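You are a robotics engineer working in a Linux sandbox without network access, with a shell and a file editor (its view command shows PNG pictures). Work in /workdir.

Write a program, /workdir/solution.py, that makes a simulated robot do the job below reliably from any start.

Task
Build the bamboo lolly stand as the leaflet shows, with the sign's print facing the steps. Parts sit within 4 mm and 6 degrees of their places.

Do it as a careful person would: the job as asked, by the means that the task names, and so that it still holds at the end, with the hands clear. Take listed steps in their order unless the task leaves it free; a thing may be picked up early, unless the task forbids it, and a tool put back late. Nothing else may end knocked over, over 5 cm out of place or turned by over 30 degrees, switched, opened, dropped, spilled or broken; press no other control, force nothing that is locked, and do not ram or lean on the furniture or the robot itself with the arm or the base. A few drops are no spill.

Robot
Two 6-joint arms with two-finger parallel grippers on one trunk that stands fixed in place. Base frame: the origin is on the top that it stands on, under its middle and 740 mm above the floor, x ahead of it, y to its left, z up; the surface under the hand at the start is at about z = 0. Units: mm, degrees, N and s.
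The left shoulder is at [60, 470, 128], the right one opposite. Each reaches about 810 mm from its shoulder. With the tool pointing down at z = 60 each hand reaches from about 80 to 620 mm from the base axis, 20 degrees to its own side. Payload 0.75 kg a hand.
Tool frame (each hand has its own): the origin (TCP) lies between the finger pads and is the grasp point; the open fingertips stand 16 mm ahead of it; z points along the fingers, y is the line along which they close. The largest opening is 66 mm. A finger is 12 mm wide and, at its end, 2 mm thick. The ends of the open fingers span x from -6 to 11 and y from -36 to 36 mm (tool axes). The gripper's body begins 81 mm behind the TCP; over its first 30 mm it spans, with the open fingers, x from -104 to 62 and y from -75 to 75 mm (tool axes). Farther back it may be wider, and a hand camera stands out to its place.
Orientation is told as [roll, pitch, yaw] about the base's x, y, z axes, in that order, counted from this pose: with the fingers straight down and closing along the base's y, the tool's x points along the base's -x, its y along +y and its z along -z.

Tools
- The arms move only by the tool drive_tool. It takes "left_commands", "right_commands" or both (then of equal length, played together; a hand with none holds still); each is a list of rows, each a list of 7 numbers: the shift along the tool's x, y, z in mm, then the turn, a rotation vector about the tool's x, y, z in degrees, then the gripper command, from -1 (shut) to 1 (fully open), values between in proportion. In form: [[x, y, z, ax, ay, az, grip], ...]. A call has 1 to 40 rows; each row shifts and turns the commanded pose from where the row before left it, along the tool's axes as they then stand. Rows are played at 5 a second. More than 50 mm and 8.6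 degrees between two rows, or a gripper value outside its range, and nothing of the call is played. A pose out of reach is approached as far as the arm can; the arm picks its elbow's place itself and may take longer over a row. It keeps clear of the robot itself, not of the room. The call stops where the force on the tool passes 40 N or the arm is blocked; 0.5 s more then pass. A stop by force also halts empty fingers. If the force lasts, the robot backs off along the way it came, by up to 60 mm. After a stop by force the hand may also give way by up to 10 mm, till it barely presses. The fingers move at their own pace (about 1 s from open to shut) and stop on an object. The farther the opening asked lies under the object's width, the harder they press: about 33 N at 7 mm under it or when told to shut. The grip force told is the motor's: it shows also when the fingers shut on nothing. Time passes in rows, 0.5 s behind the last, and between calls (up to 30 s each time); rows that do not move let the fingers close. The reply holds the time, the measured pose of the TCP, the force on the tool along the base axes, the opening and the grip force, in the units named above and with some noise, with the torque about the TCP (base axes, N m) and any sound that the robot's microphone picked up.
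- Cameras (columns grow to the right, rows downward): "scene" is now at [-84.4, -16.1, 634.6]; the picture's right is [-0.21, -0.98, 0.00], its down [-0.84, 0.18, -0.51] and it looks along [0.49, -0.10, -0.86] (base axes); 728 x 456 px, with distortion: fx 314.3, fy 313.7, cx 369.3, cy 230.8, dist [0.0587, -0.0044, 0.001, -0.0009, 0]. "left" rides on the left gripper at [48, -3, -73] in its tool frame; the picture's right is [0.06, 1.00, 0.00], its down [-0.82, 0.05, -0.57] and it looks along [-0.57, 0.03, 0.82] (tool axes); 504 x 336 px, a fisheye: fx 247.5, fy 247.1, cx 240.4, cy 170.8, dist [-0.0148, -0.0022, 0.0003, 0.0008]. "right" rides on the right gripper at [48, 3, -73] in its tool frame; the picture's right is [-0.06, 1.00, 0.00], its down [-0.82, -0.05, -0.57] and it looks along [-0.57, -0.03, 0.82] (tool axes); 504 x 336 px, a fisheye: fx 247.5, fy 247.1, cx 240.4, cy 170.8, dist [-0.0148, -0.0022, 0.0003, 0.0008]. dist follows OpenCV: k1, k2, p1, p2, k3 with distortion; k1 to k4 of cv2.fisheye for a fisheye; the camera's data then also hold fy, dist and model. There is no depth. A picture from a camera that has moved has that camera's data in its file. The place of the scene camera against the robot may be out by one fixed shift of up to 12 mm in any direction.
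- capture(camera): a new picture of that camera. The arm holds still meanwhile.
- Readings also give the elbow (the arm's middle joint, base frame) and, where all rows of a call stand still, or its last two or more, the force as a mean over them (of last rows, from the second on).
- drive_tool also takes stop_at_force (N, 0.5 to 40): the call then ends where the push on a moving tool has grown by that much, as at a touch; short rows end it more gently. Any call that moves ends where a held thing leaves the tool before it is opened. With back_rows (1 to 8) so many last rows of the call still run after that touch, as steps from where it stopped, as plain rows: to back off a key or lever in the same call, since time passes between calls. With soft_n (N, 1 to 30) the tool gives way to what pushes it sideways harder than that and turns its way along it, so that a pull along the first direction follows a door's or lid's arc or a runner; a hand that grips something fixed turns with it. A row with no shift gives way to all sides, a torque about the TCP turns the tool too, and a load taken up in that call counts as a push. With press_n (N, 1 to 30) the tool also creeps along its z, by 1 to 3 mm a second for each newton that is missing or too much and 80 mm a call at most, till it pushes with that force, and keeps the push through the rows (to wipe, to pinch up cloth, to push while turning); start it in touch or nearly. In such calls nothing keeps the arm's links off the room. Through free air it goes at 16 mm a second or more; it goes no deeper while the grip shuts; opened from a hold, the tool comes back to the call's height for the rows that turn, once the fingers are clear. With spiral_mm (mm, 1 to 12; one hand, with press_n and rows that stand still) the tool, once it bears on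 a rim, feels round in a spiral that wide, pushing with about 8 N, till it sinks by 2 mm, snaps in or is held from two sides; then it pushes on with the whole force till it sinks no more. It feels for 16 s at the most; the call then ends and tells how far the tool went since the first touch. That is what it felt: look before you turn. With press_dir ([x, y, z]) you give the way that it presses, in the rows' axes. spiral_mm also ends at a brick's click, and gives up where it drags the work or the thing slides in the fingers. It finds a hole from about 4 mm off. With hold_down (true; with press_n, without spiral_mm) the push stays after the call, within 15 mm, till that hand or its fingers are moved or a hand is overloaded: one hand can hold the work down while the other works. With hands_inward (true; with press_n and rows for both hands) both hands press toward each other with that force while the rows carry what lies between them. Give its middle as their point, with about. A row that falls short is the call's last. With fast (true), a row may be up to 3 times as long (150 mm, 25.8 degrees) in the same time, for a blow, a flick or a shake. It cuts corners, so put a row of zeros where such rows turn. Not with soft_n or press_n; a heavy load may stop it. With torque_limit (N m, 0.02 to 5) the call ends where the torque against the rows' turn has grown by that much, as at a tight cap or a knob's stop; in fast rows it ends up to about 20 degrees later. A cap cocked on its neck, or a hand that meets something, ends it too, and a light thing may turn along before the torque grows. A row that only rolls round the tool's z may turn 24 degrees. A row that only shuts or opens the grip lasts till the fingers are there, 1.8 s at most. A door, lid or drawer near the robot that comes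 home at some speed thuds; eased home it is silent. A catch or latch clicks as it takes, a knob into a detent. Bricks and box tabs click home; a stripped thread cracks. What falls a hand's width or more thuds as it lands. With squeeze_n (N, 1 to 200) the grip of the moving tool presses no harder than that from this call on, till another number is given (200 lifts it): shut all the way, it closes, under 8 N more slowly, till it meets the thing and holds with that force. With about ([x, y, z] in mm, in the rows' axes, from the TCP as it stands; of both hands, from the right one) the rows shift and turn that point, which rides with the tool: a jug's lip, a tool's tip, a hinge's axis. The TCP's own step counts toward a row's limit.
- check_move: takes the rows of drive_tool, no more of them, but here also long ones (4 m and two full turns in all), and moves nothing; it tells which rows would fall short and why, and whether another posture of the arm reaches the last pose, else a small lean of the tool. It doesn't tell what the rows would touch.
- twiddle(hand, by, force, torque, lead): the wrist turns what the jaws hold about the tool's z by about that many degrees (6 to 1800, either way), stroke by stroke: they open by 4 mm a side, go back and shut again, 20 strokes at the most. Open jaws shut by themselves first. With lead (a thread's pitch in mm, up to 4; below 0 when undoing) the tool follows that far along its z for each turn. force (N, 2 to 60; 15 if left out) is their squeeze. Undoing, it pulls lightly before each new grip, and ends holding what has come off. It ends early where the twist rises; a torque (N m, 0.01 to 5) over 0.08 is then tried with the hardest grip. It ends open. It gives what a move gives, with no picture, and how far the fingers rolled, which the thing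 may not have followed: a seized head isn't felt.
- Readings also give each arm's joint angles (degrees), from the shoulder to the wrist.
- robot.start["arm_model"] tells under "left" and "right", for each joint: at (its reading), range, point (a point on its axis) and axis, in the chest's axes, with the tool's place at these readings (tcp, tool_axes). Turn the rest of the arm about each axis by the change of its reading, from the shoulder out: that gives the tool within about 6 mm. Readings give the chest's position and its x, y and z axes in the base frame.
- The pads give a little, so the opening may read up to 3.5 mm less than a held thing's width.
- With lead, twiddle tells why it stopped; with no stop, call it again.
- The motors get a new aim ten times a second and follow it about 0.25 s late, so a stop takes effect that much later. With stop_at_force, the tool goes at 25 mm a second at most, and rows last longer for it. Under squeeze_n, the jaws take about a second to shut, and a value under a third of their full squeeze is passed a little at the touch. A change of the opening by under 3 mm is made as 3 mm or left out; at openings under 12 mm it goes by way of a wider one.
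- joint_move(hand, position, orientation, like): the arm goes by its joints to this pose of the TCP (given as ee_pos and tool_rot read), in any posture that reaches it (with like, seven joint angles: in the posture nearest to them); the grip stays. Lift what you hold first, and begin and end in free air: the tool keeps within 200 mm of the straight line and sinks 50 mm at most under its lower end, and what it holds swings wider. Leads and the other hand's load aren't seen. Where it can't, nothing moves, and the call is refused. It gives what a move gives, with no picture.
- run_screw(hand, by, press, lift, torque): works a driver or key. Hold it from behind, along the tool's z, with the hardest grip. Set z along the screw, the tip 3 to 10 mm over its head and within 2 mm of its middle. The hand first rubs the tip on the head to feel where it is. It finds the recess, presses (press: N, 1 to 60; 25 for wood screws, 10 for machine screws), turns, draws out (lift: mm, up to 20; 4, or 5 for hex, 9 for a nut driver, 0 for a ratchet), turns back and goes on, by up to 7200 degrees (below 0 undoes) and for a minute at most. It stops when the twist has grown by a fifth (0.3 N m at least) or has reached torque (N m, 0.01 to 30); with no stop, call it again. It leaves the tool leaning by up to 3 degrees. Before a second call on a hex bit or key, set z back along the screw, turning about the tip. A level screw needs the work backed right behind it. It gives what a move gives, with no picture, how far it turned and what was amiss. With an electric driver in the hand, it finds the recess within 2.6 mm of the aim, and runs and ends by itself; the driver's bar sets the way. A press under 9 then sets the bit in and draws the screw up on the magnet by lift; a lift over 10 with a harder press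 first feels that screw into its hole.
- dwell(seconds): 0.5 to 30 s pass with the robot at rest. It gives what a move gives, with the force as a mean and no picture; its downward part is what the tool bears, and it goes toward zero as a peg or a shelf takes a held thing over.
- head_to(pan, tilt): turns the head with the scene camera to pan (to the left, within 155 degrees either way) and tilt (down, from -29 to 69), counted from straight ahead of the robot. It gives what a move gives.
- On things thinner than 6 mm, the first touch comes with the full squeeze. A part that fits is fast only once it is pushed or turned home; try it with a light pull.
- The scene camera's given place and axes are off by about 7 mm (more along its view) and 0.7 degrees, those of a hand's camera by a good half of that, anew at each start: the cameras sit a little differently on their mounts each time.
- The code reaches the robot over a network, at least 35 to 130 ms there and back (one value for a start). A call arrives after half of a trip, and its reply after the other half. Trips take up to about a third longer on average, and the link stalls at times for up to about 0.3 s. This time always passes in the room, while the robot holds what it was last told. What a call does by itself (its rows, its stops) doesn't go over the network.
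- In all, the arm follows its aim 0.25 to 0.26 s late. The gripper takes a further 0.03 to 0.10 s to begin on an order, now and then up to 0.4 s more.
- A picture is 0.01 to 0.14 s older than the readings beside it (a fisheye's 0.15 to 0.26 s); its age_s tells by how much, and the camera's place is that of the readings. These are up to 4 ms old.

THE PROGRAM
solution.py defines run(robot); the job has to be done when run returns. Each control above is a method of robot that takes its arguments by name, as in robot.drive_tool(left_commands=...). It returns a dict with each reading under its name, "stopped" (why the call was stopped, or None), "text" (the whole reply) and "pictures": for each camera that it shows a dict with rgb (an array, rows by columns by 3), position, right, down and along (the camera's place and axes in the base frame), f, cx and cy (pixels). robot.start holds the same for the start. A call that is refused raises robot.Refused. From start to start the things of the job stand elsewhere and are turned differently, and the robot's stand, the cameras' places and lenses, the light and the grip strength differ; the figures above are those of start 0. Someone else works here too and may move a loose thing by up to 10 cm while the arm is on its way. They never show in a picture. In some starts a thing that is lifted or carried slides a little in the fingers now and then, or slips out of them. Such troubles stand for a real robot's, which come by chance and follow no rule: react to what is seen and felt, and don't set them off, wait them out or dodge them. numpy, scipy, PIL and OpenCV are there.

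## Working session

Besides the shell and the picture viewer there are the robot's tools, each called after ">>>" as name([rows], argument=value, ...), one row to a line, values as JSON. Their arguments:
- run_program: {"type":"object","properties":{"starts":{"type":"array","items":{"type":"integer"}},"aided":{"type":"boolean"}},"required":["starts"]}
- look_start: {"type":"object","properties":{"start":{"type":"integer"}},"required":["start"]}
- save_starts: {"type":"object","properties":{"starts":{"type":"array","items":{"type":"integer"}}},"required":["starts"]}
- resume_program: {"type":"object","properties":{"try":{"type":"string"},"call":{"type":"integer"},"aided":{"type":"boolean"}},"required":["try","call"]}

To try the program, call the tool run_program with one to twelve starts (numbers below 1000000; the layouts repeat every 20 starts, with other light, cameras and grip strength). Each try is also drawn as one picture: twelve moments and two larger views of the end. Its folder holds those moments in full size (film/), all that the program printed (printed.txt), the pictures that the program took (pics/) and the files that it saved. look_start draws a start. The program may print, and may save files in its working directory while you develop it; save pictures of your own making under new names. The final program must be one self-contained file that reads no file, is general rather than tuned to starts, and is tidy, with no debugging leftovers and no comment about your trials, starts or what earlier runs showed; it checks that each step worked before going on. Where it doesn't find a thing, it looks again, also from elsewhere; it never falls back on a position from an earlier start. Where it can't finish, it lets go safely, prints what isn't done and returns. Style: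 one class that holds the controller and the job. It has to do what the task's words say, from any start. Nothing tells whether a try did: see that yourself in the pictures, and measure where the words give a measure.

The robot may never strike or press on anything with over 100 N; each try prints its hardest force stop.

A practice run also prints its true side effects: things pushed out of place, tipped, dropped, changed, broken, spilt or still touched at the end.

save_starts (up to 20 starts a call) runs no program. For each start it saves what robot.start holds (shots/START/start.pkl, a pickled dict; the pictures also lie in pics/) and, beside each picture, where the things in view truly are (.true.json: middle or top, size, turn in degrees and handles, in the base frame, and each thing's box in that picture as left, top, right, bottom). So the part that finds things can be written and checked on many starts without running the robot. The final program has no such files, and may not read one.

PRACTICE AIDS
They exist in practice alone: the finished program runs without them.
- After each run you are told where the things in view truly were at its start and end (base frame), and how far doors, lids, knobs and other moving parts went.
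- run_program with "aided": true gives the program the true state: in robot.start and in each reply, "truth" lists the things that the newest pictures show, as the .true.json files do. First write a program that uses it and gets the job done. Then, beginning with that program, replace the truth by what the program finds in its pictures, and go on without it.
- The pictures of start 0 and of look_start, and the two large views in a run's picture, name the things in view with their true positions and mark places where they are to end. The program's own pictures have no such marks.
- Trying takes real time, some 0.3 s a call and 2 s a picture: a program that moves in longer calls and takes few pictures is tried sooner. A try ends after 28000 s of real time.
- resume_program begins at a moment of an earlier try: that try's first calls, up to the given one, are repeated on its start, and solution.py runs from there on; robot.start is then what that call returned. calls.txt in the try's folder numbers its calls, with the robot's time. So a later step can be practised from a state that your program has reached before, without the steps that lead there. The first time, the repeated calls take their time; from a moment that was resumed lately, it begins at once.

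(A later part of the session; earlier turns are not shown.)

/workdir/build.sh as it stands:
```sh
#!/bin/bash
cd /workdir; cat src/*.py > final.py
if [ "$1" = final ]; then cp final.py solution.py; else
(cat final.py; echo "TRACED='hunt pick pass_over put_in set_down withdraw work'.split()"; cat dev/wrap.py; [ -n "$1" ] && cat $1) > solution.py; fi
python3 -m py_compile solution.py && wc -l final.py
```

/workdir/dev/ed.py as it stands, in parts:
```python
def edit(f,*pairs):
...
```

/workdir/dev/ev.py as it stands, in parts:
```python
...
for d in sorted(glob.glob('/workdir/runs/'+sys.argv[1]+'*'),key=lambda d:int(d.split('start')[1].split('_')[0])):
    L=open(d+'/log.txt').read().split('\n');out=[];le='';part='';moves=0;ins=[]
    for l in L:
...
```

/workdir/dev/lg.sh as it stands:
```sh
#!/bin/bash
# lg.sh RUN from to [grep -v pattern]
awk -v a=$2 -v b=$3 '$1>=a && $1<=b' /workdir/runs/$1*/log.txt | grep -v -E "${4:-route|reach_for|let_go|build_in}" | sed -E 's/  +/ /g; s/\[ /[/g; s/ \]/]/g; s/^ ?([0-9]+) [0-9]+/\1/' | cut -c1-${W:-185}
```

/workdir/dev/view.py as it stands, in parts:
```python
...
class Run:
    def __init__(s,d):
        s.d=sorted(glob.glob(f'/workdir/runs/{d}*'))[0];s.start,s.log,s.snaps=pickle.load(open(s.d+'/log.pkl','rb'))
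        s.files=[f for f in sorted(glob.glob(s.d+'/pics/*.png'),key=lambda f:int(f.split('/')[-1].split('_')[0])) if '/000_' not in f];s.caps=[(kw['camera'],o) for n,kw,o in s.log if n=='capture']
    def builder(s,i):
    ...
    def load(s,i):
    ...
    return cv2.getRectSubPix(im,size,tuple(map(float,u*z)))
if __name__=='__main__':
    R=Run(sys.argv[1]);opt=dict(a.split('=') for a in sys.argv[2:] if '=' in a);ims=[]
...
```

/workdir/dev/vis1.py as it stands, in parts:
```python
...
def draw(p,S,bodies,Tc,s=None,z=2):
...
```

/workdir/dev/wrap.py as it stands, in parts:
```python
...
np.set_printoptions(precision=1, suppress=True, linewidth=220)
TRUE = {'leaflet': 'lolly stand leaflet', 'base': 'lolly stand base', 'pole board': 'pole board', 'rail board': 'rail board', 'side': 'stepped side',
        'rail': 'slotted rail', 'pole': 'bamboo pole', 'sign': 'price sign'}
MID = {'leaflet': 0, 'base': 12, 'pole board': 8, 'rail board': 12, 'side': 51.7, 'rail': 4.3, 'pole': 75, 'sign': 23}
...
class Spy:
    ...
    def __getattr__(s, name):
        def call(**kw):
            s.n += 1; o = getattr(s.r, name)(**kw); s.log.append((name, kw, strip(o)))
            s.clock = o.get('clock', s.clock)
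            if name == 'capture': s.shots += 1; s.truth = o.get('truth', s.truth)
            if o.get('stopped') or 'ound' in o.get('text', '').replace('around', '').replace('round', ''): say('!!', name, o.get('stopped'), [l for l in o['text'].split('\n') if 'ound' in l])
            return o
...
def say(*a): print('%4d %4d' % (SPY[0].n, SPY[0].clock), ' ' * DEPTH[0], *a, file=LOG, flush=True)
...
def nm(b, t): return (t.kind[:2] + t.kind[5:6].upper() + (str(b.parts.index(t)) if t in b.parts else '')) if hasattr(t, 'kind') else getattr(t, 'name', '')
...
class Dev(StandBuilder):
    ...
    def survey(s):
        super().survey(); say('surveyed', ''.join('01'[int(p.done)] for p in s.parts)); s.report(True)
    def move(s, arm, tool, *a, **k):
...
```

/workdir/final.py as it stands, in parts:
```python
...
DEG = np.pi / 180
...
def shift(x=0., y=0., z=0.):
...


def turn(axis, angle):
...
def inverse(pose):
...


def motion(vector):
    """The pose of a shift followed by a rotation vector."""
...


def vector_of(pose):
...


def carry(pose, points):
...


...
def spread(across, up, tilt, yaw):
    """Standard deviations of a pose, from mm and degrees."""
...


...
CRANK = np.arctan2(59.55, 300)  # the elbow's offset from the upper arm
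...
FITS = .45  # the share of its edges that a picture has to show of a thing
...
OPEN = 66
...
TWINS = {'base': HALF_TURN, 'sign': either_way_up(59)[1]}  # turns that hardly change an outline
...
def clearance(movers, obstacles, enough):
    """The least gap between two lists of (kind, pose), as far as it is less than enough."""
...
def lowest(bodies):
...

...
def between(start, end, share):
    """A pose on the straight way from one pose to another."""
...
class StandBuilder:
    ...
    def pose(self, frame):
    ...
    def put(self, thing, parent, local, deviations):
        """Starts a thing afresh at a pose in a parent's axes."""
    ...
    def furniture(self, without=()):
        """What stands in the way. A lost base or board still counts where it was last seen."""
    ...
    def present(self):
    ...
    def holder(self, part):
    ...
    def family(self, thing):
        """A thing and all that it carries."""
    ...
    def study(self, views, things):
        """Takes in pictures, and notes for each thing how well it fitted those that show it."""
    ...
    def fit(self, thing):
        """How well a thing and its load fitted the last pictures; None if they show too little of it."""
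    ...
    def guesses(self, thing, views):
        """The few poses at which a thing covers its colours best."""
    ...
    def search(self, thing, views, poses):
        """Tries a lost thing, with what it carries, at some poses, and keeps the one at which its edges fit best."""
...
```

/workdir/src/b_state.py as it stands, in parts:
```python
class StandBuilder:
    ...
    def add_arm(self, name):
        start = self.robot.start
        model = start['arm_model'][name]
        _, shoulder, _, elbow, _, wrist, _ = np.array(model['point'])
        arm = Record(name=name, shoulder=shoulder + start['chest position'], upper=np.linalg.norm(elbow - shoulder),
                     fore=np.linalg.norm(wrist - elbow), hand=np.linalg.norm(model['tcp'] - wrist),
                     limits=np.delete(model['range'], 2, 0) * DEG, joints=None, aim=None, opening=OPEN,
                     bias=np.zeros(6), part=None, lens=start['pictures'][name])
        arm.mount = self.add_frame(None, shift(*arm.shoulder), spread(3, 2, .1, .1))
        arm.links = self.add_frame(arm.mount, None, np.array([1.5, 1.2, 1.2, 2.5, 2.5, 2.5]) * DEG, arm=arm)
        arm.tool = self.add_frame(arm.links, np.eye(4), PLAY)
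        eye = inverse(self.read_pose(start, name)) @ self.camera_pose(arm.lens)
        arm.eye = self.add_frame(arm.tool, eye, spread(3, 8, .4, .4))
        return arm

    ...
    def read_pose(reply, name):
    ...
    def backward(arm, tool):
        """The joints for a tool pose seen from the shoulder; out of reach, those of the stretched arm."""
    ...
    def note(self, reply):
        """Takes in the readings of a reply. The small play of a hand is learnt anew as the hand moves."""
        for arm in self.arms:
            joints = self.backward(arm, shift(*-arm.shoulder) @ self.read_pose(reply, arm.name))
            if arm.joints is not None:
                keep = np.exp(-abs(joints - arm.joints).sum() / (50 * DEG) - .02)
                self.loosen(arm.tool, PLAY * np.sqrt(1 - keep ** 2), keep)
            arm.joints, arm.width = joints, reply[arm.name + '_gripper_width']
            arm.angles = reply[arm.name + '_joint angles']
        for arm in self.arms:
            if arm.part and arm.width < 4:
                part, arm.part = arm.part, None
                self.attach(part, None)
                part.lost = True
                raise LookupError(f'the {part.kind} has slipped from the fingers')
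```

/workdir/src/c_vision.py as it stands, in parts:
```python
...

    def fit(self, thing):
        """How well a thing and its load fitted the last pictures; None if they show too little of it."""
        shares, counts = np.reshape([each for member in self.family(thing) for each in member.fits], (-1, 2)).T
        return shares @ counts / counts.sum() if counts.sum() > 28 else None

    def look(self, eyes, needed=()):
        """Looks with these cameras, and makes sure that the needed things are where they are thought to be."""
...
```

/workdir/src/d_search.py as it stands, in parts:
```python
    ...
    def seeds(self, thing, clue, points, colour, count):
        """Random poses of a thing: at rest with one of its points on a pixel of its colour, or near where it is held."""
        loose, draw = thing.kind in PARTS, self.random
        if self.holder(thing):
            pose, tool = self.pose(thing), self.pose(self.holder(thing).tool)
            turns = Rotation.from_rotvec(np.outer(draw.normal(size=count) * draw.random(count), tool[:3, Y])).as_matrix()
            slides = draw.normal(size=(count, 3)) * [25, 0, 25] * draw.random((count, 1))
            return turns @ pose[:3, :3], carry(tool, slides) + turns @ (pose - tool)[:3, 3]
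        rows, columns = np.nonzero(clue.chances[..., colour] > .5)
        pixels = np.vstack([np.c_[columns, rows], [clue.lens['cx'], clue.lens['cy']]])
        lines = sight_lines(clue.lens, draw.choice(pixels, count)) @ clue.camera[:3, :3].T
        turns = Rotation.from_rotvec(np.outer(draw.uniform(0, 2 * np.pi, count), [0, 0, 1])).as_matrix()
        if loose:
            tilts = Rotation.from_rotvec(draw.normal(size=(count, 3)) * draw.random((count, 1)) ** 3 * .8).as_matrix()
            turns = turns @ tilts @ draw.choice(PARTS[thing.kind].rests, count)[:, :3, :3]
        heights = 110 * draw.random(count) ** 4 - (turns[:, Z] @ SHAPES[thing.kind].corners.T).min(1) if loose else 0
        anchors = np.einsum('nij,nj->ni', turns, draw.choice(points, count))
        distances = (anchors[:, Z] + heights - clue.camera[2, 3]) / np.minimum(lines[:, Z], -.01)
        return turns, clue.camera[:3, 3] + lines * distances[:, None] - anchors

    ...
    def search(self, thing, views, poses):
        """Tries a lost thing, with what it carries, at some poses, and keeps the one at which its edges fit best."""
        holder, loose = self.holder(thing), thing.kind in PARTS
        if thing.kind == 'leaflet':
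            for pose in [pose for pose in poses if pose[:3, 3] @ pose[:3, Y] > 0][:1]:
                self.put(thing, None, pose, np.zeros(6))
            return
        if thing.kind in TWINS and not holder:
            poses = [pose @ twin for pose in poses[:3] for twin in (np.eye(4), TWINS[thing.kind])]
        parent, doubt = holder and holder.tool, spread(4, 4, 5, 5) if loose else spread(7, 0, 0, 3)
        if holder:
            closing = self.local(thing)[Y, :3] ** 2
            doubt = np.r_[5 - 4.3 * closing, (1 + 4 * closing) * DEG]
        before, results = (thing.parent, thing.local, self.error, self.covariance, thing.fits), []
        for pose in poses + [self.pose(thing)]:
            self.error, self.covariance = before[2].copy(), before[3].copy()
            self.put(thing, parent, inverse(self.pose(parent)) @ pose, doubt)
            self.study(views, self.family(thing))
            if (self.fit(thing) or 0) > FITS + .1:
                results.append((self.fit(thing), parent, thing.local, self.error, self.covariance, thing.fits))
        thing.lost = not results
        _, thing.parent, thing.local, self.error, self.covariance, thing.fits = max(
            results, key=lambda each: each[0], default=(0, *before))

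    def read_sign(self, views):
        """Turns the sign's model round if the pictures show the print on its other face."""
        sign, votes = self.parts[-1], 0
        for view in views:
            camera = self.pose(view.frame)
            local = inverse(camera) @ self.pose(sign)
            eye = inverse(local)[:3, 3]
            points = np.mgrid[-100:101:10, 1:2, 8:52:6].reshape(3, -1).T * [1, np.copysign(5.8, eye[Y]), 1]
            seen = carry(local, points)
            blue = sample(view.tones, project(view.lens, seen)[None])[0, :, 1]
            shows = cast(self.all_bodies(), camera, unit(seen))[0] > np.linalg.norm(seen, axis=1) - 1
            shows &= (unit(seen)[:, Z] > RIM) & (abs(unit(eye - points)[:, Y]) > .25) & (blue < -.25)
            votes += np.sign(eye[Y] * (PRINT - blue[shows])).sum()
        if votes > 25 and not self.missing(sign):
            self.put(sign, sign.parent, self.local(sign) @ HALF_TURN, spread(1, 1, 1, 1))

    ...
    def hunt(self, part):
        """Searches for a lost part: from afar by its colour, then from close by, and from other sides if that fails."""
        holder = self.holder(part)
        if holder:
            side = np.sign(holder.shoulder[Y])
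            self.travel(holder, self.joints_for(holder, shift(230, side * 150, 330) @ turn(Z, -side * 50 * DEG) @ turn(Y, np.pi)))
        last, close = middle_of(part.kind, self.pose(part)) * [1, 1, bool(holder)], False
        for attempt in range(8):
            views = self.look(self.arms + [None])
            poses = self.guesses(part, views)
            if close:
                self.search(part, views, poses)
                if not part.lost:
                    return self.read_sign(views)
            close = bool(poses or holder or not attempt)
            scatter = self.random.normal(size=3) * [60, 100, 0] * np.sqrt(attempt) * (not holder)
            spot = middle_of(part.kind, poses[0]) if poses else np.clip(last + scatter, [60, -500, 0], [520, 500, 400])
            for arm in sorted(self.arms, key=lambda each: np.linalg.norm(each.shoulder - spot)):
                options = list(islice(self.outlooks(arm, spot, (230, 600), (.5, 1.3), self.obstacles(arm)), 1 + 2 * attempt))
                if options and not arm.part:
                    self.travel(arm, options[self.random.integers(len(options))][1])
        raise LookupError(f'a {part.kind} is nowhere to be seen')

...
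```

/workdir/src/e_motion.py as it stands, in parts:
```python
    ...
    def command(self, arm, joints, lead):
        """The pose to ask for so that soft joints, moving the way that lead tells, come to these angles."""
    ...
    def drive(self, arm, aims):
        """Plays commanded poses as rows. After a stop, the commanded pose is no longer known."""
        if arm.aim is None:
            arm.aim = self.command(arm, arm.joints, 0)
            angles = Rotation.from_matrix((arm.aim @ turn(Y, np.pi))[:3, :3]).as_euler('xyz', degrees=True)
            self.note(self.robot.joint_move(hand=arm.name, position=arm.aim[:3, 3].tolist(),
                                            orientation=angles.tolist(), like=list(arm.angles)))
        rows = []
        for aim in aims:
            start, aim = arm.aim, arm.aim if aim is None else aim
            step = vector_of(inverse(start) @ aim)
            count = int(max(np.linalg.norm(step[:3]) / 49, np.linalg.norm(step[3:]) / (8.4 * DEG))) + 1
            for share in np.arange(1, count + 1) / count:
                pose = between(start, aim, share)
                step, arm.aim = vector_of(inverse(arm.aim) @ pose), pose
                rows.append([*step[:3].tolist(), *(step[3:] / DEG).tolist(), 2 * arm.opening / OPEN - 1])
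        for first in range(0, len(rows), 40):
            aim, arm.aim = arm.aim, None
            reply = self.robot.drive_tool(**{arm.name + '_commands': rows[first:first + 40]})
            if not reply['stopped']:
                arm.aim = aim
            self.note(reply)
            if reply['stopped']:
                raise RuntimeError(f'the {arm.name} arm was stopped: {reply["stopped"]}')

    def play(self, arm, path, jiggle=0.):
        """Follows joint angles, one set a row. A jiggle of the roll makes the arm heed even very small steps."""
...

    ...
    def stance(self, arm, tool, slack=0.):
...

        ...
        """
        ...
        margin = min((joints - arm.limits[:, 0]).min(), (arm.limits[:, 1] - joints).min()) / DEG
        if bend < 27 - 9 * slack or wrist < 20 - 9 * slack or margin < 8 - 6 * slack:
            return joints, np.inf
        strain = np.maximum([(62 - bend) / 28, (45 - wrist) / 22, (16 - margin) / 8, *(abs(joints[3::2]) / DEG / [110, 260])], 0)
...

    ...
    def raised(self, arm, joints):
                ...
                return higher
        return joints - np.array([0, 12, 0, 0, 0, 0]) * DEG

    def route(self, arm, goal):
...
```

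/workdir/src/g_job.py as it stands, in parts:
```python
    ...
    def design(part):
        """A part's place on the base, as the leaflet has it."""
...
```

```bash
cd /workdir/dev; cat > t29.py <<'E'
from view import *
import re,multiprocessing as mp
TRUE={'side': 'stepped side','rail': 'slotted rail', 'pole': 'bamboo pole', 'sign': 'price sign'};MID={'side': 51.7, 'rail': 4.3, 'pole': 75, 'sign': 23}
def cases(pref):
    for d in sorted(glob.glob('/workdir/runs/'+pref)):
        snap=None;h=None
        for l in open(d+'/log.txt'):
            m=re.search(r' hunt \w\w(\d)',l)
            if m: h=int(m.group(1));first=True;continue
            m=re.search(r' (\d+)\.0L\[',l)
            if m and h is not None: yield d.split('/')[-1],int(m.group(1)),h,first;first=False
            if 'surveyed' in l or 'XX' in l: h=None
def job(c):
    cv2.setNumThreads(1);r,i,h,first=c;R=Run(r);b,views=R.load(i);t=b.parts[h]
    if b.holder(t) or not t.lost: return c,[]
    b.study(views,b.present());tr=[x for k in range(3) for x in R.caps[R.snaps[i][0]+k][1].get('truth',[]) if x['name']==TRUE[t.kind]]
    known=[carry(b.pose(o),np.array([0,0,MID[o.kind]])) for o in b.parts if o.kind==t.kind and not o.lost]
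    tr=[x for x in tr if all(np.linalg.norm(k-x['centre'])>8 for k in known)]
    e,C=b.error.copy(),b.covariance.copy();out=[]
    for p in b.guesses(t,views):
      for tw in [np.eye(4)]+([TWINS[t.kind]] if t.kind in TWINS else []):
        b.error,b.covariance=e.copy(),C.copy();b.put(t,None,p@tw,spread(4,4,5,5));b.study(views,[t]);P=b.pose(t);body=[(t.kind,P)]
        d=min([np.linalg.norm(carry(P,np.array([0,0,MID[t.kind]]))-x['centre']) for x in tr]+[999])
        others=[(o.kind,b.pose(o)) for o in b.parts if o is not t and not o.lost]
        out.append((b.fit(t) or 0,sum(c for _,c in t.fits),len(t.fits),d,lowest(body),clearance(body,others,50),min(lowest(body),clearance(body,b.furniture([t]),50))))
    return c,out
if __name__=='__main__':
    C=[c for p in sys.argv[1:] for c in cases(p)];print(len(C))
    res=mp.Pool(2).map(job,C,1);pickle.dump(res,open('res29.pkl','wb'))
E
OMP_NUM_THREADS=1 OPENBLAS_NUM_THREADS=1 timeout 570 python3 t29.py '019*' '020*' '015*'; python3 - <<'E'
import pickle,numpy as np
np.set_printoptions(precision=2,suppress=True,linewidth=200)
for c,o in pickle.load(open('/workdir/dev/res29.pkl','rb')):
    o=[x for x in o if x[0]>.55]
    if not o: continue
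    x=max(o)
    if not c[3] or x[3]>6: print(c[0][:3],c[0][9:],c[1],c[2],'F'*c[3],'%.2f n%d v%d d%d low%d pen%d gap%d'%x, 'BAD'*int(x[3]>6))
E
```

```text
107
019 18 35 2 F 0.89 n193 v2 d6 low17 pen21 gap0 BAD
019 18 36 2  1.00 n311 v3 d5 low17 pen21 gap0 
019 2 44 3 F 0.79 n202 v2 d9 low15 pen22 gap-2 BAD
019 2 45 3  0.99 n283 v3 d7 low16 pen26 gap0 BAD
020 1 40 3 F 0.84 n129 v2 d6 low16 pen24 gap-1 BAD
020 1 41 3  0.92 n355 v3 d5 low17 pen26 gap0 
020 1 75 5  0.91 n116 v2 d4 low-1 pen41 gap-1 
020 1 105 7  0.87 n274 v3 d4 low7 pen26 gap0 
020 4 47 3  1.00 n254 v3 d6 low17 pen27 gap0 BAD
020 4 89 5  1.00 n62 v2 d1 low-1 pen37 gap-1 
020 4 118 7  0.94 n250 v3 d3 low-2 pen19 gap-2 
020 6 40 3 F 0.71 n31 v1 d153 low113 pen17 gap17 BAD
020 6 41 3  0.89 n330 v3 d2 low24 pen0 gap0 
020 6 70 5 F 0.95 n93 v2 d6 low17 pen42 gap1 BAD
020 6 71 5  0.93 n138 v3 d6 low15 pen44 gap0 BAD
020 6 99 7 F 0.68 n30 v1 d77 low96 pen8 gap8 BAD
020 6 110 7 F 0.59 n33 v1 d90 low116 pen17 gap17 BAD
020 6 115 7  0.58 n43 v1 d394 low-9 pen50 gap-9 BAD
020 6 120 7 F 0.62 n28 v1 d120 low111 pen6 gap6 BAD
020 6 122 7  0.57 n31 v1 d307 low4 pen50 gap4 BAD
020 6 126 7  0.57 n28 v1 d78 low8 pen14 gap8 BAD
020 6 131 7 F 0.67 n28 v1 d78 low80 pen11 gap11 BAD
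020 6 135 7  0.66 n87 v2 d89 low2 pen29 gap0 BAD
020 6 143 7  0.87 n164 v3 d2 low-2 pen-4 gap-4 
020 6 145 5  0.58 n33 v1 d71 low78 pen-4 gap-4 BAD
020 6 159 7 F 0.70 n37 v1 d71 low67 pen7 gap7 BAD
020 6 170 7 F 0.76 n33 v1 d77 low42 pen1 gap1 BAD
020 6 173 7  0.57 n98 v3 d97 low-57 pen0 gap-57 BAD
020 6 175 7  0.58 n28 v1 d417 low-13 pen50 gap-13 BAD
020 6 191 7  0.82 n226 v3 d13 low-1 pen9 gap-1 BAD
020 6 207 4  0.64 n160 v3 d12 low70 pen-4 gap-4 BAD
020 8 41 3  0.90 n307 v3 d3 low9 pen0 gap0 
020 8 81 6  0.98 n98 v3 d4 low3 pen27 gap-4 
020 8 100 7  0.78 n306 v3 d2 low-1 pen15 gap-1 
020 8 137 7  0.92 n151 v3 d4 low-1 pen50 gap-1 
015 11 11 0  0.95 n246 v3 d3 low15 pen50 gap0 
015 11 34 1 F 0.92 n48 v1 d33 low-8 pen50 gap-8 BAD
015 11 35 1  0.95 n339 v3 d2 low0 pen50 gap0 
015 11 53 2  0.97 n272 v3 d2 low17 pen29 gap0 
015 2 10 0  0.95 n267 v3 d2 low4 pen32 gap-5 
015 2 34 1  0.87 n270 v3 d4 low16 pen0 gap0 
015 2 57 2 F 0.58 n64 v1 d76 low21 pen20 gap-2 BAD
015 2 58 2  0.93 n220 v3 d5 low47 pen-4 gap-4 
015 2 66 3 F 0.76 n97 v2 d24 low-9 pen50 gap-9 BAD
015 2 67 3  0.97 n325 v3 d10 low17 pen50 gap0 BAD
015 5 11 0  0.93 n227 v3 d3 low-1 pen49 gap-1 
015 5 35 1  0.92 n264 v3 d4 low-1 pen50 gap-1 
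015 5 60 2  0.93 n320 v3 d4 low17 pen40 gap0 
015 5 77 3 F 0.84 n189 v2 d6 low16 pen30 gap-1 BAD
015 5 78 3  0.91 n417 v3 d4 low18 pen30 gap0 
015 9 11 0  0.93 n241 v3 d3 low15 pen5 gap0 
015 9 34 1  0.95 n237 v3 d2 low5 pen32 gap-5 
015 9 54 2 F 0.67 n78 v2 d11 low-6 pen27 gap-6 BAD
015 9 55 2  1.00 n345 v3 d3 low17 pen28 gap0 
```

```bash
cd /workdir/dev; ./lg.sh 020_start8 575 672 'grip|withdraw' | cut -c1-150 | tail -42; python3 view.py 020_start8 137.2 137.1 137.0 z=1.2
```

```text
602 work
604 route l 1 [-25. -24. 97. -0. 108. 13.]
606 route r 1 [22. -25. 96. 5. 108. -10.]
613 125.0S[] 125.1L[] 125.2R[]
613 surveyed 11111110
613 plan si7 right (1,-10,29 l91+) 0.0 (60,0,40 l60-)
613 pass_over right si7
613 route l 1 [-24. -24. 96. -0. 108. 13.]
614 route r 1 [38. 5. 85. 41. 80. -58.]
618 126.0R[si7:66] 126.1S[si7:68] si7[-1.4 4.6 0.5 -1.8 0.6 1.1]
618 route l 2 [-74. 2. 88. 29. 39. 67.]
622 127.0L[si7:79] 127.1S[si7:78] si7[0.2 1.2 -0.4 0.8 -0.6 -0.9]
624 move l [223.4 -350.3 -209.] err [-0.7 -5. -14.3] [-122.1 180.5 121.7]
627 128.0L[si7:79] 128.1S[si7:82] si7[0.7 0.1 0.8 1.2 -0.1 -0.3]
629 move l [134.7 -196. -133.] err [-1.7 -9.5 -22.8] [-230.1 363.7 227.8]
631 129.0L[si7:84]
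633 XX RuntimeError the fingers missed the sign
633 work
635 route l 1 [-24. -24. 96. -0. 108. 13.]
637 route r 1 [22. -25. 96. 4. 108. -10.]
644 132.0S[] 132.1L[] 132.2R[]
644 surveyed 11111110
644 plan si7 right (2,-17,29 l91-) 0.0 (60,0,40 l60-)
644 pass_over right si7
644 route l 1 [-24. -24. 96. -0. 108. 13.]
646 route r 2 [31. 13. 91. 59. 86. -36.]
647 !! drive_tool stopped in row 17 (right hand): the held thing left the tool; the commanded pose is now the measured one []
647 XX LookupError the sign has slipped from the fingers
647 work
649 route l 1 [-24. -24. 96. -0. 108. 13.]
651 route r 1 [22. -25. 96. 5. 108. -10.]
660 135.0S[] 135.1L[] 135.2R[]
660 hunt si7
664 136.0L[] 136.1R[] 136.2S[]
664 route r 1 [36. -15. 111. 21. 82. 21.]
665 route l 2 [-74. 18. 78. 19. 42. 126.]
671 137.0L[] 137.1R[] 137.2S[]
671 SEARCH si7 5 [301.7 -203.9 -22. -20.9 -10.6 50.6]
671 surveyed 11111110
671 truth si7 [275.0, -186.0, 19.0] 48.0 95 est-true [19.6 -12.5 -19.8]
671 XX RuntimeError no grasp brings the sign to its place
671 work
137.2 b:79 pb:97 rb:76 s:-- s:-- r:99 r:64 r:78 p:87 p:--
137.1 b:84 pb:93 rb:75 s:-- s:-- r:-- r:-- r:92 p:83 p:94 F:0.95
137.0 b:-- pb:-- rb:73 s:-- s:-- r:-- r:-- r:-- p:-- p:65 F:0.62
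```

```bash
cd /workdir/dev; python3 - <<'E'
from view import *
R=Run('020_start8')
for n in list(range(533,560))+list(range(603,626)):
    name,kw,o=R.log[n-1]
    if 'left_commands' in kw or name=='joint_move': print(n,name,[(k,len(v)) for k,v in kw.items() if isinstance(v,list)],o['stopped'],o['left_joint angles'],o['left_ee_pos'])
E
```

```text
533 drive_tool [('left_commands', 40)] None [7.8, -43.1, 0.0, 120.7, 24.9, 68.1, -89.9] [287.6, 359.6, 303.8]
534 drive_tool [('left_commands', 14)] None [19.0, -29.4, 0.0, 118.5, 28.6, 54.2, -100.4] [340.8, 291.5, 283.1]
537 drive_tool [('left_commands', 2)] None [18.9, -29.4, 0.0, 118.4, 28.6, 54.2, -100.4] [340.9, 291.4, 283.6]
538 drive_tool [('left_commands', 2)] None [18.9, -29.4, 0.0, 118.4, 28.7, 54.0, -100.7] [341.7, 291.4, 284.4]
541 drive_tool [('left_commands', 28)] None [-84.4, -41.4, 0.0, 107.6, 19.1, 125.6, -111.3] [120.3, 540.7, 325.9]
542 drive_tool [('left_commands', 2)] None [-84.3, -41.4, 0.0, 107.6, 19.1, 125.6, -111.3] [120.3, 540.7, 325.9]
550 drive_tool [('left_commands', 19)] None [-84.6, -40.3, 0.0, 106.9, 18.7, 125.5, -111.7] [119.6, 546.2, 326.9]
555 drive_tool [('left_commands', 40)] None [-40.4, -40.6, 0.0, 102.3, 52.7, 99.6, -142.1] [269.2, 442.3, 415.9]
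556 drive_tool [('left_commands', 17)] None [98.4, -33.5, 0.0, 103.8, -37.1, 58.9, -55.6] [116.8, 148.8, 418.4]
605 drive_tool [('left_commands', 33)] None [171.0, -37.7, 0.0, 82.2, -76.5, 125.6, -13.4] [65.7, 311.1, 506.1]
606 drive_tool [('left_commands', 2)] None [171.2, -37.7, 0.0, 82.2, -76.8, 125.7, -13.3] [65.9, 311.3, 506.4]
614 drive_tool [('left_commands', 40)] None [171.1, -37.7, 0.0, 82.2, -76.7, 125.8, -13.3] [66.0, 311.4, 506.4]
619 drive_tool [('left_commands', 40)] None [172.0, -37.7, 0.0, 82.4, -76.8, 125.9, -13.1] [63.3, 311.3, 505.7]
623 drive_tool [('left_commands', 40)] None [172.1, -37.7, 0.0, 82.5, -76.8, 125.9, -13.1] [63.2, 311.3, 505.5]
624 drive_tool [('left_commands', 30)] None [86.8, -28.6, 0.0, 97.0, -27.7, 62.5, -53.8] [160.7, 144.2, 418.9]
```

```bash
cd /workdir; grep -n -i "reset" dev/e*.py dev/exp_base.py | cut -c1-220 | head; grep -rh -i -m2 "reset\|commanded" runs/00[2-9]*/printed.txt | cut -c1-260 | sort | uniq -c | sort -rn | head -5; python3 - <<'E'
import pickle,re,collections
L=pickle.load(open('/workdir/runs/004_start0/log.pkl','rb'))
c=collections.Counter()
for x in L:
    o=x[2]
    if x[0]=='drive_tool':
        for l in o.get('text','').split('\n'):
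            if not re.match(r'\s*(left|right|clock|chest|head)',l): c[re.sub(r'[-\d.]+','N',l)[:260]]+=1
print(c.most_common(8))
E
```

```text
dev/exp_base.py:32:            print('RESET',[l for l in o['text'].split('\n') if not l.startswith(('left_','right_','chest','head'))]); s.cmd[h]=s.meas(h)
dev/exp_base.py:32:            print('RESET',[l for l in o['text'].split('\n') if not l.startswith(('left_','right_','chest','head'))]); s.cmd[h]=s.meas(h)
      1 right cmd [199.2 -87.9  24.1]  got [278.3, -120.0, 40.8] [-0.3, -3.3, 60.9] [0.1, 1.5, 0.8] stopped in row 7 (right hand): the force on the tool passed its limit at 40 N (the readings are from after the stop); the commanded pose is now the measured one w 53.0 
      1 RESET ['clock: 17.7', "right joints allow a turn about the tool's z of: [180.0, -160.0]"]
      1 RESET ['clock: 137.2', 'right hand out of reach, approached as far as the arm can: row 1 (row 1: joint 4 at its end (1 is at the shoulder); short by 26.0 mm and 3.0 degrees)', "right joints allow a turn about the tool's z of: [340.0, -10.0]"]
      1 RESET ['clock: 136.2', "right hand out of reach, approached as far as the arm can: row 4 (row 4: the arm can't take that pose from this posture; short by 4.0 mm and 5.0 degrees)", "right joints allow a turn about the tool's z of: [340.0, -10.0]"]
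[]
```

```bash
cd /workdir/dev; python3 - <<'E'
from view import *
R=Run('019_start19');b=R.builder(0)
for a in b.arms:
    s=-np.sign(a.shoulder[1]);e=[];rad=[]
    for name,kw,o in R.log:
        if name=='drive_tool':
            j=b.backward(a,shift(*-a.shoulder)@b.read_pose(o,a.name));e.append(np.insert(j/DEG*[s,1,1,s,1,s],2,0)-o[a.name+'_joint angles']);rad.append(a.upper*np.sin(j[1]+CRANK)+a.fore*np.sin(j[1]+j[2]))
    print(a.name,abs(np.array(e)).max(0),np.percentile(rad,[0,1,10,50]),np.array(R.start['arm_model'][a.name]['axis'])[0])
import os
for d in sorted(glob.glob('/workdir/runs/019*')):
    R=Run(d.split('/')[-1]);b=R.builder(0);out=[]
    for a in b.arms:
        J=np.array([o[a.name+'_joint angles'] for name,kw,o in R.log if name=='drive_tool'])*DEG;out.append((a.upper*np.sin(J[:,1]+CRANK)+a.fore*np.sin(J[:,1]+J[:,3])).min().round())
    print(d[-2:],*out,end=' | ')
from ed import edit
edit('b_state.py',"            arm.angles = reply[arm.name + '_joint angles']\n","")
edit('e_motion.py',
('''        """Plays commanded poses as rows.''',"    def play("),
'''        """Plays commanded poses as rows, and checks that the arm arrives. If not, the commanded pose is set anew next time."""
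        if arm.aim is None:
            aim = self.command(arm, arm.joints, 0)
            angles = Rotation.from_matrix((aim @ turn(Y, np.pi))[:3, :3]).as_euler('xyz', degrees=True)
            mirror = -np.sign(arm.shoulder[Y])
            like = np.insert(arm.joints / DEG * [mirror, 1, 1, mirror, 1, mirror], 2, 0)
            self.note(self.robot.joint_move(hand=arm.name, position=aim[:3, 3].tolist(),
                                            orientation=angles.tolist(), like=like.tolist()))
            arm.aim = aim
        poses = [arm.aim]
        for aim in aims:
            start, aim = poses[-1], poses[-1] if aim is None else aim
            step = vector_of(inverse(start) @ aim)
            count = int(max(np.linalg.norm(step[:3]) / 49, np.linalg.norm(step[3:]) / (8.4 * DEG))) + 1
            poses += [between(start, aim, share) for share in np.arange(1, count + 1) / count]
        for first in range(0, len(poses) - 1, 40):
            batch, arm.aim = poses[first:first + 41], None
            steps = [vector_of(inverse(one) @ other) for one, other in zip(batch, batch[1:])]
            rows = [[*step[:3].tolist(), *(step[3:] / DEG).tolist(), 2 * arm.opening / OPEN - 1] for step in steps]
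            reply = self.robot.drive_tool(**{arm.name + '_commands': rows})
            short = abs(vector_of(inverse(batch[-1]) @ self.read_pose(reply, arm.name))) > spread(40, 40, 10, 10)
            trouble = reply['stopped'] or ((short.any() or 'out of reach' in reply['text']) and 'it fell short')
            arm.aim = None if trouble else batch[-1]
            self.note(reply)
            if trouble:
                raise RuntimeError(f'the {arm.name} arm did not arrive: {trouble}')

''',
"""        if bend < 27 - 9 * slack or wrist < 20 - 9 * slack or margin < 8 - 6 * slack:
""","""        outreach = arm.upper * np.sin(joints[1] + CRANK) + arm.fore * np.sin(joints[1] + joints[2])
        if bend < 27 - 9 * slack or wrist < 20 - 9 * slack or margin < 8 - 6 * slack or outreach < 150 - 70 * slack:
""",
"""        return joints - np.array([0, 12, 0, 0, 0, 0]) * DEG
""","""        return joints - np.array([0, 12, 0, 0, 0, 0]) * DEG * (joints[1] > 0)
""")
edit('c_vision.py',
'''    def fit(self, thing):
        """How well a thing and its load fitted the last pictures; None if they show too little of it."""''',
'''    def fit(self, thing, caution=0.):
        """How well a thing and its load fitted the last pictures; None if they show too little of it.

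        Caution takes off what a few marks may have met by chance.
        """''',
"return shares @ counts / counts.sum() if counts.sum() > 28 else None",
"return shares @ counts / counts.sum() - caution / np.sqrt(counts.sum()) if counts.sum() > 28 else None")
edit('d_search.py',
"heights = 110 * draw.random(count) ** 4","heights = 170 * draw.random(count) ** 5",
"""            if (self.fit(thing) or 0) > FITS + .1:
                results.append((self.fit(thing), parent, thing.local, self.error, self.covariance, thing.fits))
""","""            fit = self.fit(thing, caution=loose and not holder) or 0
            if fit > FITS + .1 and (holder or not loose or (fit > FITS + .19 and self.rests(thing))):
                results.append((fit, parent, thing.local, self.error, self.covariance, thing.fits))
""",
"""    def read_sign(self""",'''    def rests(self, part):
        """Whether a part is thought to lie on something, and not in the air or under the table."""
        body = [(part.kind, self.pose(part))]
        return lowest(body) > -8 and min(lowest(body), clearance(body, self.furniture([part]), 9)) < 9

    def read_sign(self''',
"""            if close:
                self.search(part, views, poses)
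                if not part.lost:
                    return self.read_sign(views)
""","""            self.search(part, views, poses if close else seats)
            if not part.lost:
                return self.read_sign(views)
""",
"""        for attempt in range(8):
            views = self.look(self.arms + [None])""","""        seats = [] if holder or part.place is None else [self.pose(self.base) @ self.design(part)]
        for attempt in range(8):
            views = self.look(self.arms + [None])""")
edit('/workdir/dev/wrap.py',"if o.get('stopped') or 'ound'","if o.get('stopped') or 'out of reach' in o.get('text', '') or 'ound'","if 'ound' in l]","if 'ound' in l or 'out of reach' in l]")
E
```

```text
left [0.13 0.14 0.   0.2  0.27 0.24 0.34] [195.1  201.39 219.25 294.62] [ 0.  0. -1.]
right [0.15 0.1  0.   0.17 0.14 0.28 0.22] [169.42 169.51 217.17 358.3 ] [0. 0. 1.]
11 210.0 217.0 | 15 214.0 193.0 | 16 194.0 152.0 | 17 217.0 188.0 | 18 215.0 215.0 | 19 195.0 169.0 | t2 214.0 207.0 | 20 218.0 126.0 | t3 178.0 198.0 | 32 216.0 199.0 | t4 190.0 211.0 | t5 197.0 181.0 | 
```

```bash
cd /workdir; cat > dev/drop.py <<'E'

# forced drops and wrong beliefs, for practice
ROUNDS = 24
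_RNG = np.random.default_rng(int(time.time() * 1e6) % 10000019); _ARMED = {}
_DROPS = set(_RNG.choice(8, 3, replace=False, p=np.array([1, 1, .7, .7, .7, 1.5, 1.5, 2]) / 9.1).tolist())
_MOVES = {int(k): m for k, m in zip(_RNG.choice(8, 2, replace=False), ('board', 'base'))}
_pick, _drive, _build = Dev.pick, Dev.drive, Dev.build_in
def _shift(s, t):
    for _ in range(200):
        a = _RNG.uniform(0, 7); r = _RNG.uniform(15, 90); P = shift(r * np.cos(a), r * np.sin(a)) @ s.pose(t) @ turn(Z, _RNG.uniform(-.25, .25))
        if clearance([(t.kind, P)], s.furniture(s.family(t)), 5) >= 5: break
    t.local = P @ inverse(motion(s.error[t.rows])); say('MOVED', nm(s, t), int(r))
def build_in(s, part):
    if _MOVES.get(s.parts.index(part)) == 'board' and part.parent in s.things: del _MOVES[s.parts.index(part)]; _shift(s, part.parent)
    return _build(s, part)
def pick(s, part, hold):
    k = s.parts.index(part)
    if k in _DROPS: _DROPS.remove(k); _ARMED['mode'] = 'way'
    _pick(s, part, hold)
    if _MOVES.get(k) == 'base': del _MOVES[k]; _shift(s, s.base)
def drive(s, arm, aims):
    if _ARMED.get('mode') and arm.part and len(aims) > 10:
        _ARMED.clear(); k = _RNG.integers(3, len(aims))
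        _drive(s, arm, aims[:k]); part = arm.part; say('DROP', nm(s, part), s.pose(part)[:3, 3])
        arm.part = None; arm.opening = min(arm.width + 8, 66); _drive(s, arm, [None] * 3); arm.part = part; arm.opening = 0
        return _drive(s, arm, [None] * 8)
    return _drive(s, arm, aims)
Dev.pick, Dev.drive, Dev.build_in = pick, drive, build_in
E
./build.sh dev/drop.py
```

```text
1623 final.py
```

>>> run_program(starts=[0,7,9,10,13,14,17,19], aided=true)

```text
start 0: the program ran to its end; ended at 986 s after 592 calls; force stops 0; side effects: none; picture: runs/021_start0/film.png
truly, at the start (base frame, mm): lolly stand base middle [321.0, -57.0, 12.0], turned 93.0 degrees; stepped side middle [307.0, 331.0, 57.0], turned -90.0 degrees; bamboo pole middle [414.0, 330.0, 80.0], turned -90.0 degrees; stepped side middle [306.0, 231.0, 57.0], turned -90.0 degrees; bamboo pole middle [413.0, 230.0, 80.0], turned -90.0 degrees; slotted rail middle [273.0, -396.0, 23.0], turned -79.0 degrees; slotted rail middle [334.0, -384.0, 23.0], turned -79.0 degrees; slotted rail middle [394.0, -372.0, 23.0], turned -79.0 degrees; price sign middle [452.0, -360.0, 48.0], turned -79.0 degrees; pole board middle [341.0, 280.0, 8.0], turned -90.0 degrees; lolly stand leaflet middle [616.0, -10.0, 133.0], turned -90.0 degrees; rail board middle [359.0, -379.0, 12.0], turned -79.0 degrees
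truly, at the end (base frame, mm): lolly stand base middle [321.0, -56.0, 12.0], turned 93.0 degrees; stepped side middle [336.0, 30.0, 60.0], turned 93.0 degrees; bamboo pole middle [252.0, 40.0, 83.0], turned -19.0 degrees; stepped side middle [345.0, -140.0, 60.0], turned 93.0 degrees; bamboo pole middle [263.0, -160.0, 83.0], turned 37.0 degrees; slotted rail middle [378.0, -53.0, 53.0], turned -87.0 degrees; slotted rail middle [340.0, -55.0, 78.0], turned -87.0 degrees; slotted rail middle [302.0, -58.0, 103.0], turned -87.0 degrees; price sign middle [258.0, -60.0, 182.0], turned 93.0 degrees; rail board middle [359.0, -379.0, 12.0], turned -79.0 degrees; pole board middle [341.0, 281.0, 8.0], turned -91.0 degrees
The stand is built.
calls 592 shots 276 clock 986 real 1360 cpu 159

start 7: the program ran to its end; ended at 1039 s after 636 calls; force stops 0; side effects: none; picture: runs/021_start7/film.png
truly, at the start (base frame, mm): lolly stand base middle [322.0, -91.0, 12.0], turned 176.0 degrees; stepped side middle [299.0, 291.0, 57.0], turned -84.0 degrees; bamboo pole middle [405.0, 302.0, 80.0], turned -84.0 degrees; stepped side middle [309.0, 192.0, 57.0], turned -84.0 degrees; bamboo pole middle [416.0, 203.0, 80.0], turned -84.0 degrees; slotted rail middle [274.0, -354.0, 23.0], turned -92.0 degrees; slotted rail middle [336.0, -356.0, 23.0], turned -92.0 degrees; slotted rail middle [398.0, -358.0, 23.0], turned -92.0 degrees; price sign middle [457.0, -360.0, 48.0], turned -92.0 degrees; rail board middle [362.0, -357.0, 12.0], turned -92.0 degrees; lolly stand leaflet middle [607.0, 30.0, 133.0], turned -87.0 degrees; pole board middle [339.0, 245.0, 8.0], turned -84.0 degrees
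truly, at the end (base frame, mm): lolly stand base middle [322.0, -91.0, 12.0], turned 176.0 degrees; stepped side middle [239.0, -66.0, 60.0], turned 176.0 degrees; bamboo pole middle [217.0, -148.0, 83.0], turned -26.0 degrees; stepped side middle [409.0, -79.0, 60.0], turned 176.0 degrees; bamboo pole middle [418.0, -162.0, 83.0], turned 140.0 degrees; slotted rail middle [327.0, -34.0, 53.0], turned 176.0 degrees; slotted rail middle [324.0, -72.0, 78.0], turned 176.0 degrees; slotted rail middle [321.0, -110.0, 103.0], turned 175.0 degrees; price sign middle [318.0, -156.0, 195.0], turned -5.0 degrees; rail board middle [363.0, -357.0, 12.0], turned -92.0 degrees; pole board middle [339.0, 245.0, 8.0], turned -84.0 degrees
The stand is built.
calls 636 shots 297 clock 1038 real 1445 cpu 197

start 9: the program ran to its end; ended at 852 s after 567 calls; force stops 0; side effects: none; picture: runs/021_start9/film.png
truly, at the start (base frame, mm): lolly stand base middle [311.0, -4.0, 12.0], turned -93.0 degrees; stepped side middle [314.0, 353.0, 57.0], turned -91.0 degrees; bamboo pole middle [421.0, 351.0, 80.0], turned -91.0 degrees; stepped side middle [313.0, 253.0, 57.0], turned -91.0 degrees; bamboo pole middle [420.0, 251.0, 80.0], turned -91.0 degrees; slotted rail middle [269.0, -305.0, 23.0], turned -85.0 degrees; slotted rail middle [331.0, -299.0, 23.0], turned -85.0 degrees; slotted rail middle [393.0, -294.0, 23.0], turned -85.0 degrees; price sign middle [451.0, -288.0, 48.0], turned -85.0 degrees; rail board middle [357.0, -297.0, 12.0], turned -85.0 degrees; pole board middle [349.0, 302.0, 8.0], turned -91.0 degrees; lolly stand leaflet middle [597.0, -30.0, 133.0], turned -90.0 degrees
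truly, at the end (base frame, mm): lolly stand base middle [311.0, -4.0, 12.0], turned -93.0 degrees; stepped side middle [297.0, 82.0, 60.0], turned -93.0 degrees; bamboo pole middle [380.0, 93.0, 83.0], turned -110.0 degrees; stepped side middle [289.0, -88.0, 60.0], turned -93.0 degrees; bamboo pole middle [371.0, -107.0, 83.0], turned 125.0 degrees; slotted rail middle [256.0, -1.0, 53.0], turned -93.0 degrees; slotted rail middle [293.0, -3.0, 78.0], turned -93.0 degrees; slotted rail middle [331.0, -5.0, 103.0], turned -93.0 degrees; price sign middle [375.0, -6.0, 182.0], turned -93.0 degrees; pole board middle [348.0, 302.0, 8.0], turned -91.0 degrees; rail board middle [357.0, -297.0, 12.0], turned -85.0 degrees
The stand is built.
calls 567 shots 268 clock 852 real 1186 cpu 145

start 10: the program ran to its end; ended at 1042 s after 692 calls; force stops 0; side effects: none; picture: runs/021_start10/film.png
truly, at the start (base frame, mm): lolly stand base middle [287.0, 35.0, 12.0], turned -172.0 degrees; stepped side middle [266.0, 391.0, 57.0], turned -99.0 degrees; bamboo pole middle [372.0, 375.0, 80.0], turned -99.0 degrees; stepped side middle [251.0, 292.0, 57.0], turned -99.0 degrees; bamboo pole middle [356.0, 276.0, 80.0], turned -99.0 degrees; slotted rail middle [227.0, -277.0, 23.0], turned -101.0 degrees; slotted rail middle [288.0, -288.0, 23.0], turned -101.0 degrees; slotted rail middle [348.0, -300.0, 23.0], turned -101.0 degrees; price sign middle [406.0, -312.0, 48.0], turned -101.0 degrees; lolly stand leaflet middle [557.0, 102.0, 133.0], turned -95.0 degrees; pole board middle [293.0, 336.0, 8.0], turned -99.0 degrees; rail board middle [313.0, -293.0, 12.0], turned -101.0 degrees
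truly, at the end (base frame, mm): lolly stand base middle [288.0, 31.0, 12.0], turned -171.0 degrees; stepped side middle [201.0, 35.0, 60.0], turned -171.0 degrees; bamboo pole middle [200.0, -49.0, 83.0], turned -154.0 degrees; stepped side middle [369.0, 63.0, 60.0], turned -171.0 degrees; bamboo pole middle [397.0, -16.0, 83.0], turned -135.0 degrees; slotted rail middle [279.0, 86.0, 53.0], turned 10.0 degrees; slotted rail middle [286.0, 49.0, 78.0], turned 10.0 degrees; slotted rail middle [291.0, 12.0, 103.0], turned -170.0 degrees; price sign middle [299.0, -32.0, 182.0], turned -170.0 degrees; pole board middle [291.0, 337.0, 8.0], turned -99.0 degrees; rail board middle [313.0, -294.0, 12.0], turned -101.0 degrees
The stand is built.
calls 692 shots 331 clock 1042 real 1484 cpu 192

start 13: the program ran to its end; ended at 846 s after 621 calls; force stops 0; side effects: none; picture: runs/021_start13/film.png
truly, at the start (base frame, mm): lolly stand base middle [255.0, -73.0, 12.0], turned 162.0 degrees; stepped side middle [266.0, 256.0, 57.0], turned -90.0 degrees; bamboo pole middle [373.0, 255.0, 80.0], turned -90.0 degrees; stepped side middle [265.0, 156.0, 57.0], turned -90.0 degrees; bamboo pole middle [372.0, 155.0, 80.0], turned -90.0 degrees; slotted rail middle [217.0, -391.0, 23.0], turned -90.0 degrees; slotted rail middle [279.0, -392.0, 23.0], turned -90.0 degrees; slotted rail middle [341.0, -392.0, 23.0], turned -90.0 degrees; price sign middle [400.0, -393.0, 48.0], turned -90.0 degrees; lolly stand leaflet middle [558.0, -210.0, 133.0], turned -90.0 degrees; rail board middle [305.0, -392.0, 12.0], turned -90.0 degrees; pole board middle [300.0, 206.0, 8.0], turned -90.0 degrees
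truly, at the end (base frame, mm): lolly stand base middle [255.0, -73.0, 12.0], turned 162.0 degrees; stepped side middle [180.0, -30.0, 60.0], turned 162.0 degrees; bamboo pole middle [373.0, 256.0, 80.0], turned -91.0 degrees; stepped side middle [341.0, -82.0, 60.0], turned 162.0 degrees; bamboo pole middle [372.0, 156.0, 80.0], turned -91.0 degrees; slotted rail middle [217.0, -391.0, 23.0], turned -90.0 degrees; slotted rail middle [279.0, -392.0, 23.0], turned -90.0 degrees; slotted rail middle [341.0, -392.0, 23.0], turned -90.0 degrees; price sign middle [400.0, -393.0, 48.0], turned -90.0 degrees; rail board middle [305.0, -392.0, 12.0], turned -90.0 degrees; pole board middle [300.0, 206.0, 8.0], turned -91.0 degrees; lolly stand leaflet middle [558.0, -210.0, 133.0], turned -90.0 degrees
Not in place: rail, rail, rail, pole, pole, sign.
calls 621 shots 270 clock 845 real 1072 cpu 182

start 14: the program ran to its end; ended at 956 s after 608 calls; force stops 0; side effects: none; picture: runs/021_start14/film.png
truly, at the start (base frame, mm): lolly stand base middle [245.0, -14.0, 12.0], turned -87.0 degrees; stepped side middle [263.0, 397.0, 57.0], turned -99.0 degrees; bamboo pole middle [368.0, 380.0, 80.0], turned -99.0 degrees; stepped side middle [246.0, 298.0, 57.0], turned -99.0 degrees; bamboo pole middle [352.0, 281.0, 80.0], turned -99.0 degrees; slotted rail middle [221.0, -335.0, 23.0], turned -92.0 degrees; slotted rail middle [283.0, -337.0, 23.0], turned -92.0 degrees; slotted rail middle [345.0, -339.0, 23.0], turned -92.0 degrees; price sign middle [404.0, -341.0, 48.0], turned -92.0 degrees; pole board middle [289.0, 342.0, 8.0], turned -99.0 degrees; lolly stand leaflet middle [549.0, 13.0, 133.0], turned -89.0 degrees;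 rail board middle [309.0, -338.0, 12.0], turned -92.0 degrees
truly, at the end (base frame, mm): lolly stand base middle [245.0, -14.0, 12.0], turned -87.0 degrees; stepped side middle [223.0, 70.0, 60.0], turned -87.0 degrees; bamboo pole middle [304.0, 88.0, 83.0], turned -106.0 degrees; stepped side middle [230.0, -100.0, 60.0], turned -87.0 degrees; bamboo pole middle [313.0, -112.0, 83.0], turned 132.0 degrees; slotted rail middle [189.0, -17.0, 53.0], turned -87.0 degrees; slotted rail middle [227.0, -14.0, 78.0], turned -88.0 degrees; slotted rail middle [265.0, -13.0, 103.0], turned -87.0 degrees; price sign middle [307.0, -11.0, 195.0], turned 92.0 degrees; pole board middle [289.0, 342.0, 8.0], turned -99.0 degrees; rail board middle [307.0, -338.0, 12.0], turned -92.0 degrees
The stand is built.
calls 608 shots 285 clock 956 real 1254 cpu 153

start 17: the program ran to its end; ended at 1084 s after 692 calls; force stops 0; side effects: none; picture: runs/021_start17/film.png
truly, at the start (base frame, mm): lolly stand base middle [265.0, -36.0, 12.0], turned 11.0 degrees; stepped side middle [252.0, 304.0, 57.0], turned -86.0 degrees; bamboo pole middle [359.0, 310.0, 80.0], turned -86.0 degrees; stepped side middle [258.0, 204.0, 57.0], turned -86.0 degrees; bamboo pole middle [365.0, 211.0, 80.0], turned -86.0 degrees; slotted rail middle [215.0, -329.0, 23.0], turned -96.0 degrees; slotted rail middle [277.0, -335.0, 23.0], turned -96.0 degrees; slotted rail middle [339.0, -341.0, 23.0], turned -96.0 degrees; price sign middle [397.0, -347.0, 48.0], turned -96.0 degrees; pole board middle [290.0, 256.0, 8.0], turned -86.0 degrees; lolly stand leaflet middle [578.0, -115.0, 133.0], turned -90.0 degrees; rail board middle [303.0, -338.0, 12.0],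 turned -96.0 degrees
truly, at the end (base frame, mm): lolly stand base middle [265.0, -39.0, 12.0], turned 12.0 degrees; stepped side middle [186.0, -75.0, 60.0], turned 12.0 degrees; bamboo pole middle [154.0, 2.0, 83.0], turned -121.0 degrees; stepped side middle [352.0, -39.0, 60.0], turned 12.0 degrees; bamboo pole middle [350.0, 44.0, 83.0], turned -88.0 degrees; slotted rail middle [277.0, -94.0, 53.0], turned -168.0 degrees; slotted rail middle [270.0, -57.0, 78.0], turned -168.0 degrees; slotted rail middle [262.0, -21.0, 103.0], turned 12.0 degrees; price sign middle [252.0, 23.0, 182.0], turned 12.0 degrees; rail board middle [304.0, -338.0, 12.0], turned -96.0 degrees; pole board middle [289.0, 256.0, 8.0], turned -86.0 degrees
The stand is built.
calls 692 shots 324 clock 1083 real 1522 cpu 207

start 19: the program ran to its end; ended at 1269 s after 710 calls; force stops 0; side effects: none; picture: runs/021_start19/film.png
truly, at the start (base frame, mm): lolly stand base middle [252.0, -97.0, 12.0], turned 16.0 degrees; stepped side middle [269.0, 270.0, 57.0], turned -92.0 degrees; bamboo pole middle [376.0, 265.0, 80.0], turned -92.0 degrees; stepped side middle [265.0, 170.0, 57.0], turned -92.0 degrees; bamboo pole middle [372.0, 165.0, 80.0], turned -92.0 degrees; slotted rail middle [221.0, -411.0, 23.0], turned -103.0 degrees; slotted rail middle [281.0, -425.0, 23.0], turned -103.0 degrees; slotted rail middle [341.0, -439.0, 23.0], turned -103.0 degrees; price sign middle [399.0, -453.0, 48.0], turned -103.0 degrees; lolly stand leaflet middle [559.0, -4.0, 133.0], turned -85.0 degrees; pole board middle [302.0, 218.0, 8.0], turned -92.0 degrees; rail board middle [306.0, -431.0, 12.0], turned -103.0 degrees
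truly, at the end (base frame, mm): lolly stand base middle [252.0, -97.0, 12.0], turned 16.0 degrees; stepped side middle [175.0, -139.0, 60.0], turned 16.0 degrees; bamboo pole middle [138.0, -65.0, 83.0], turned -168.0 degrees; stepped side middle [338.0, -91.0, 60.0], turned 16.0 degrees; bamboo pole middle [330.0, -8.0, 83.0], turned -92.0 degrees; slotted rail middle [246.0, -78.0, 103.0], turned -164.0 degrees; slotted rail middle [266.0, -151.0, 53.0], turned -164.0 degrees; slotted rail middle [257.0, -115.0, 78.0], turned -164.0 degrees; price sign middle [234.0, -36.0, 182.0], turned 16.0 degrees; rail board middle [306.0, -433.0, 12.0], turned -103.0 degrees; pole board middle [301.0, 219.0, 8.0], turned -92.0 degrees
The stand is built.
calls 710 shots 326 clock 1268 real 1746 cpu 247
```

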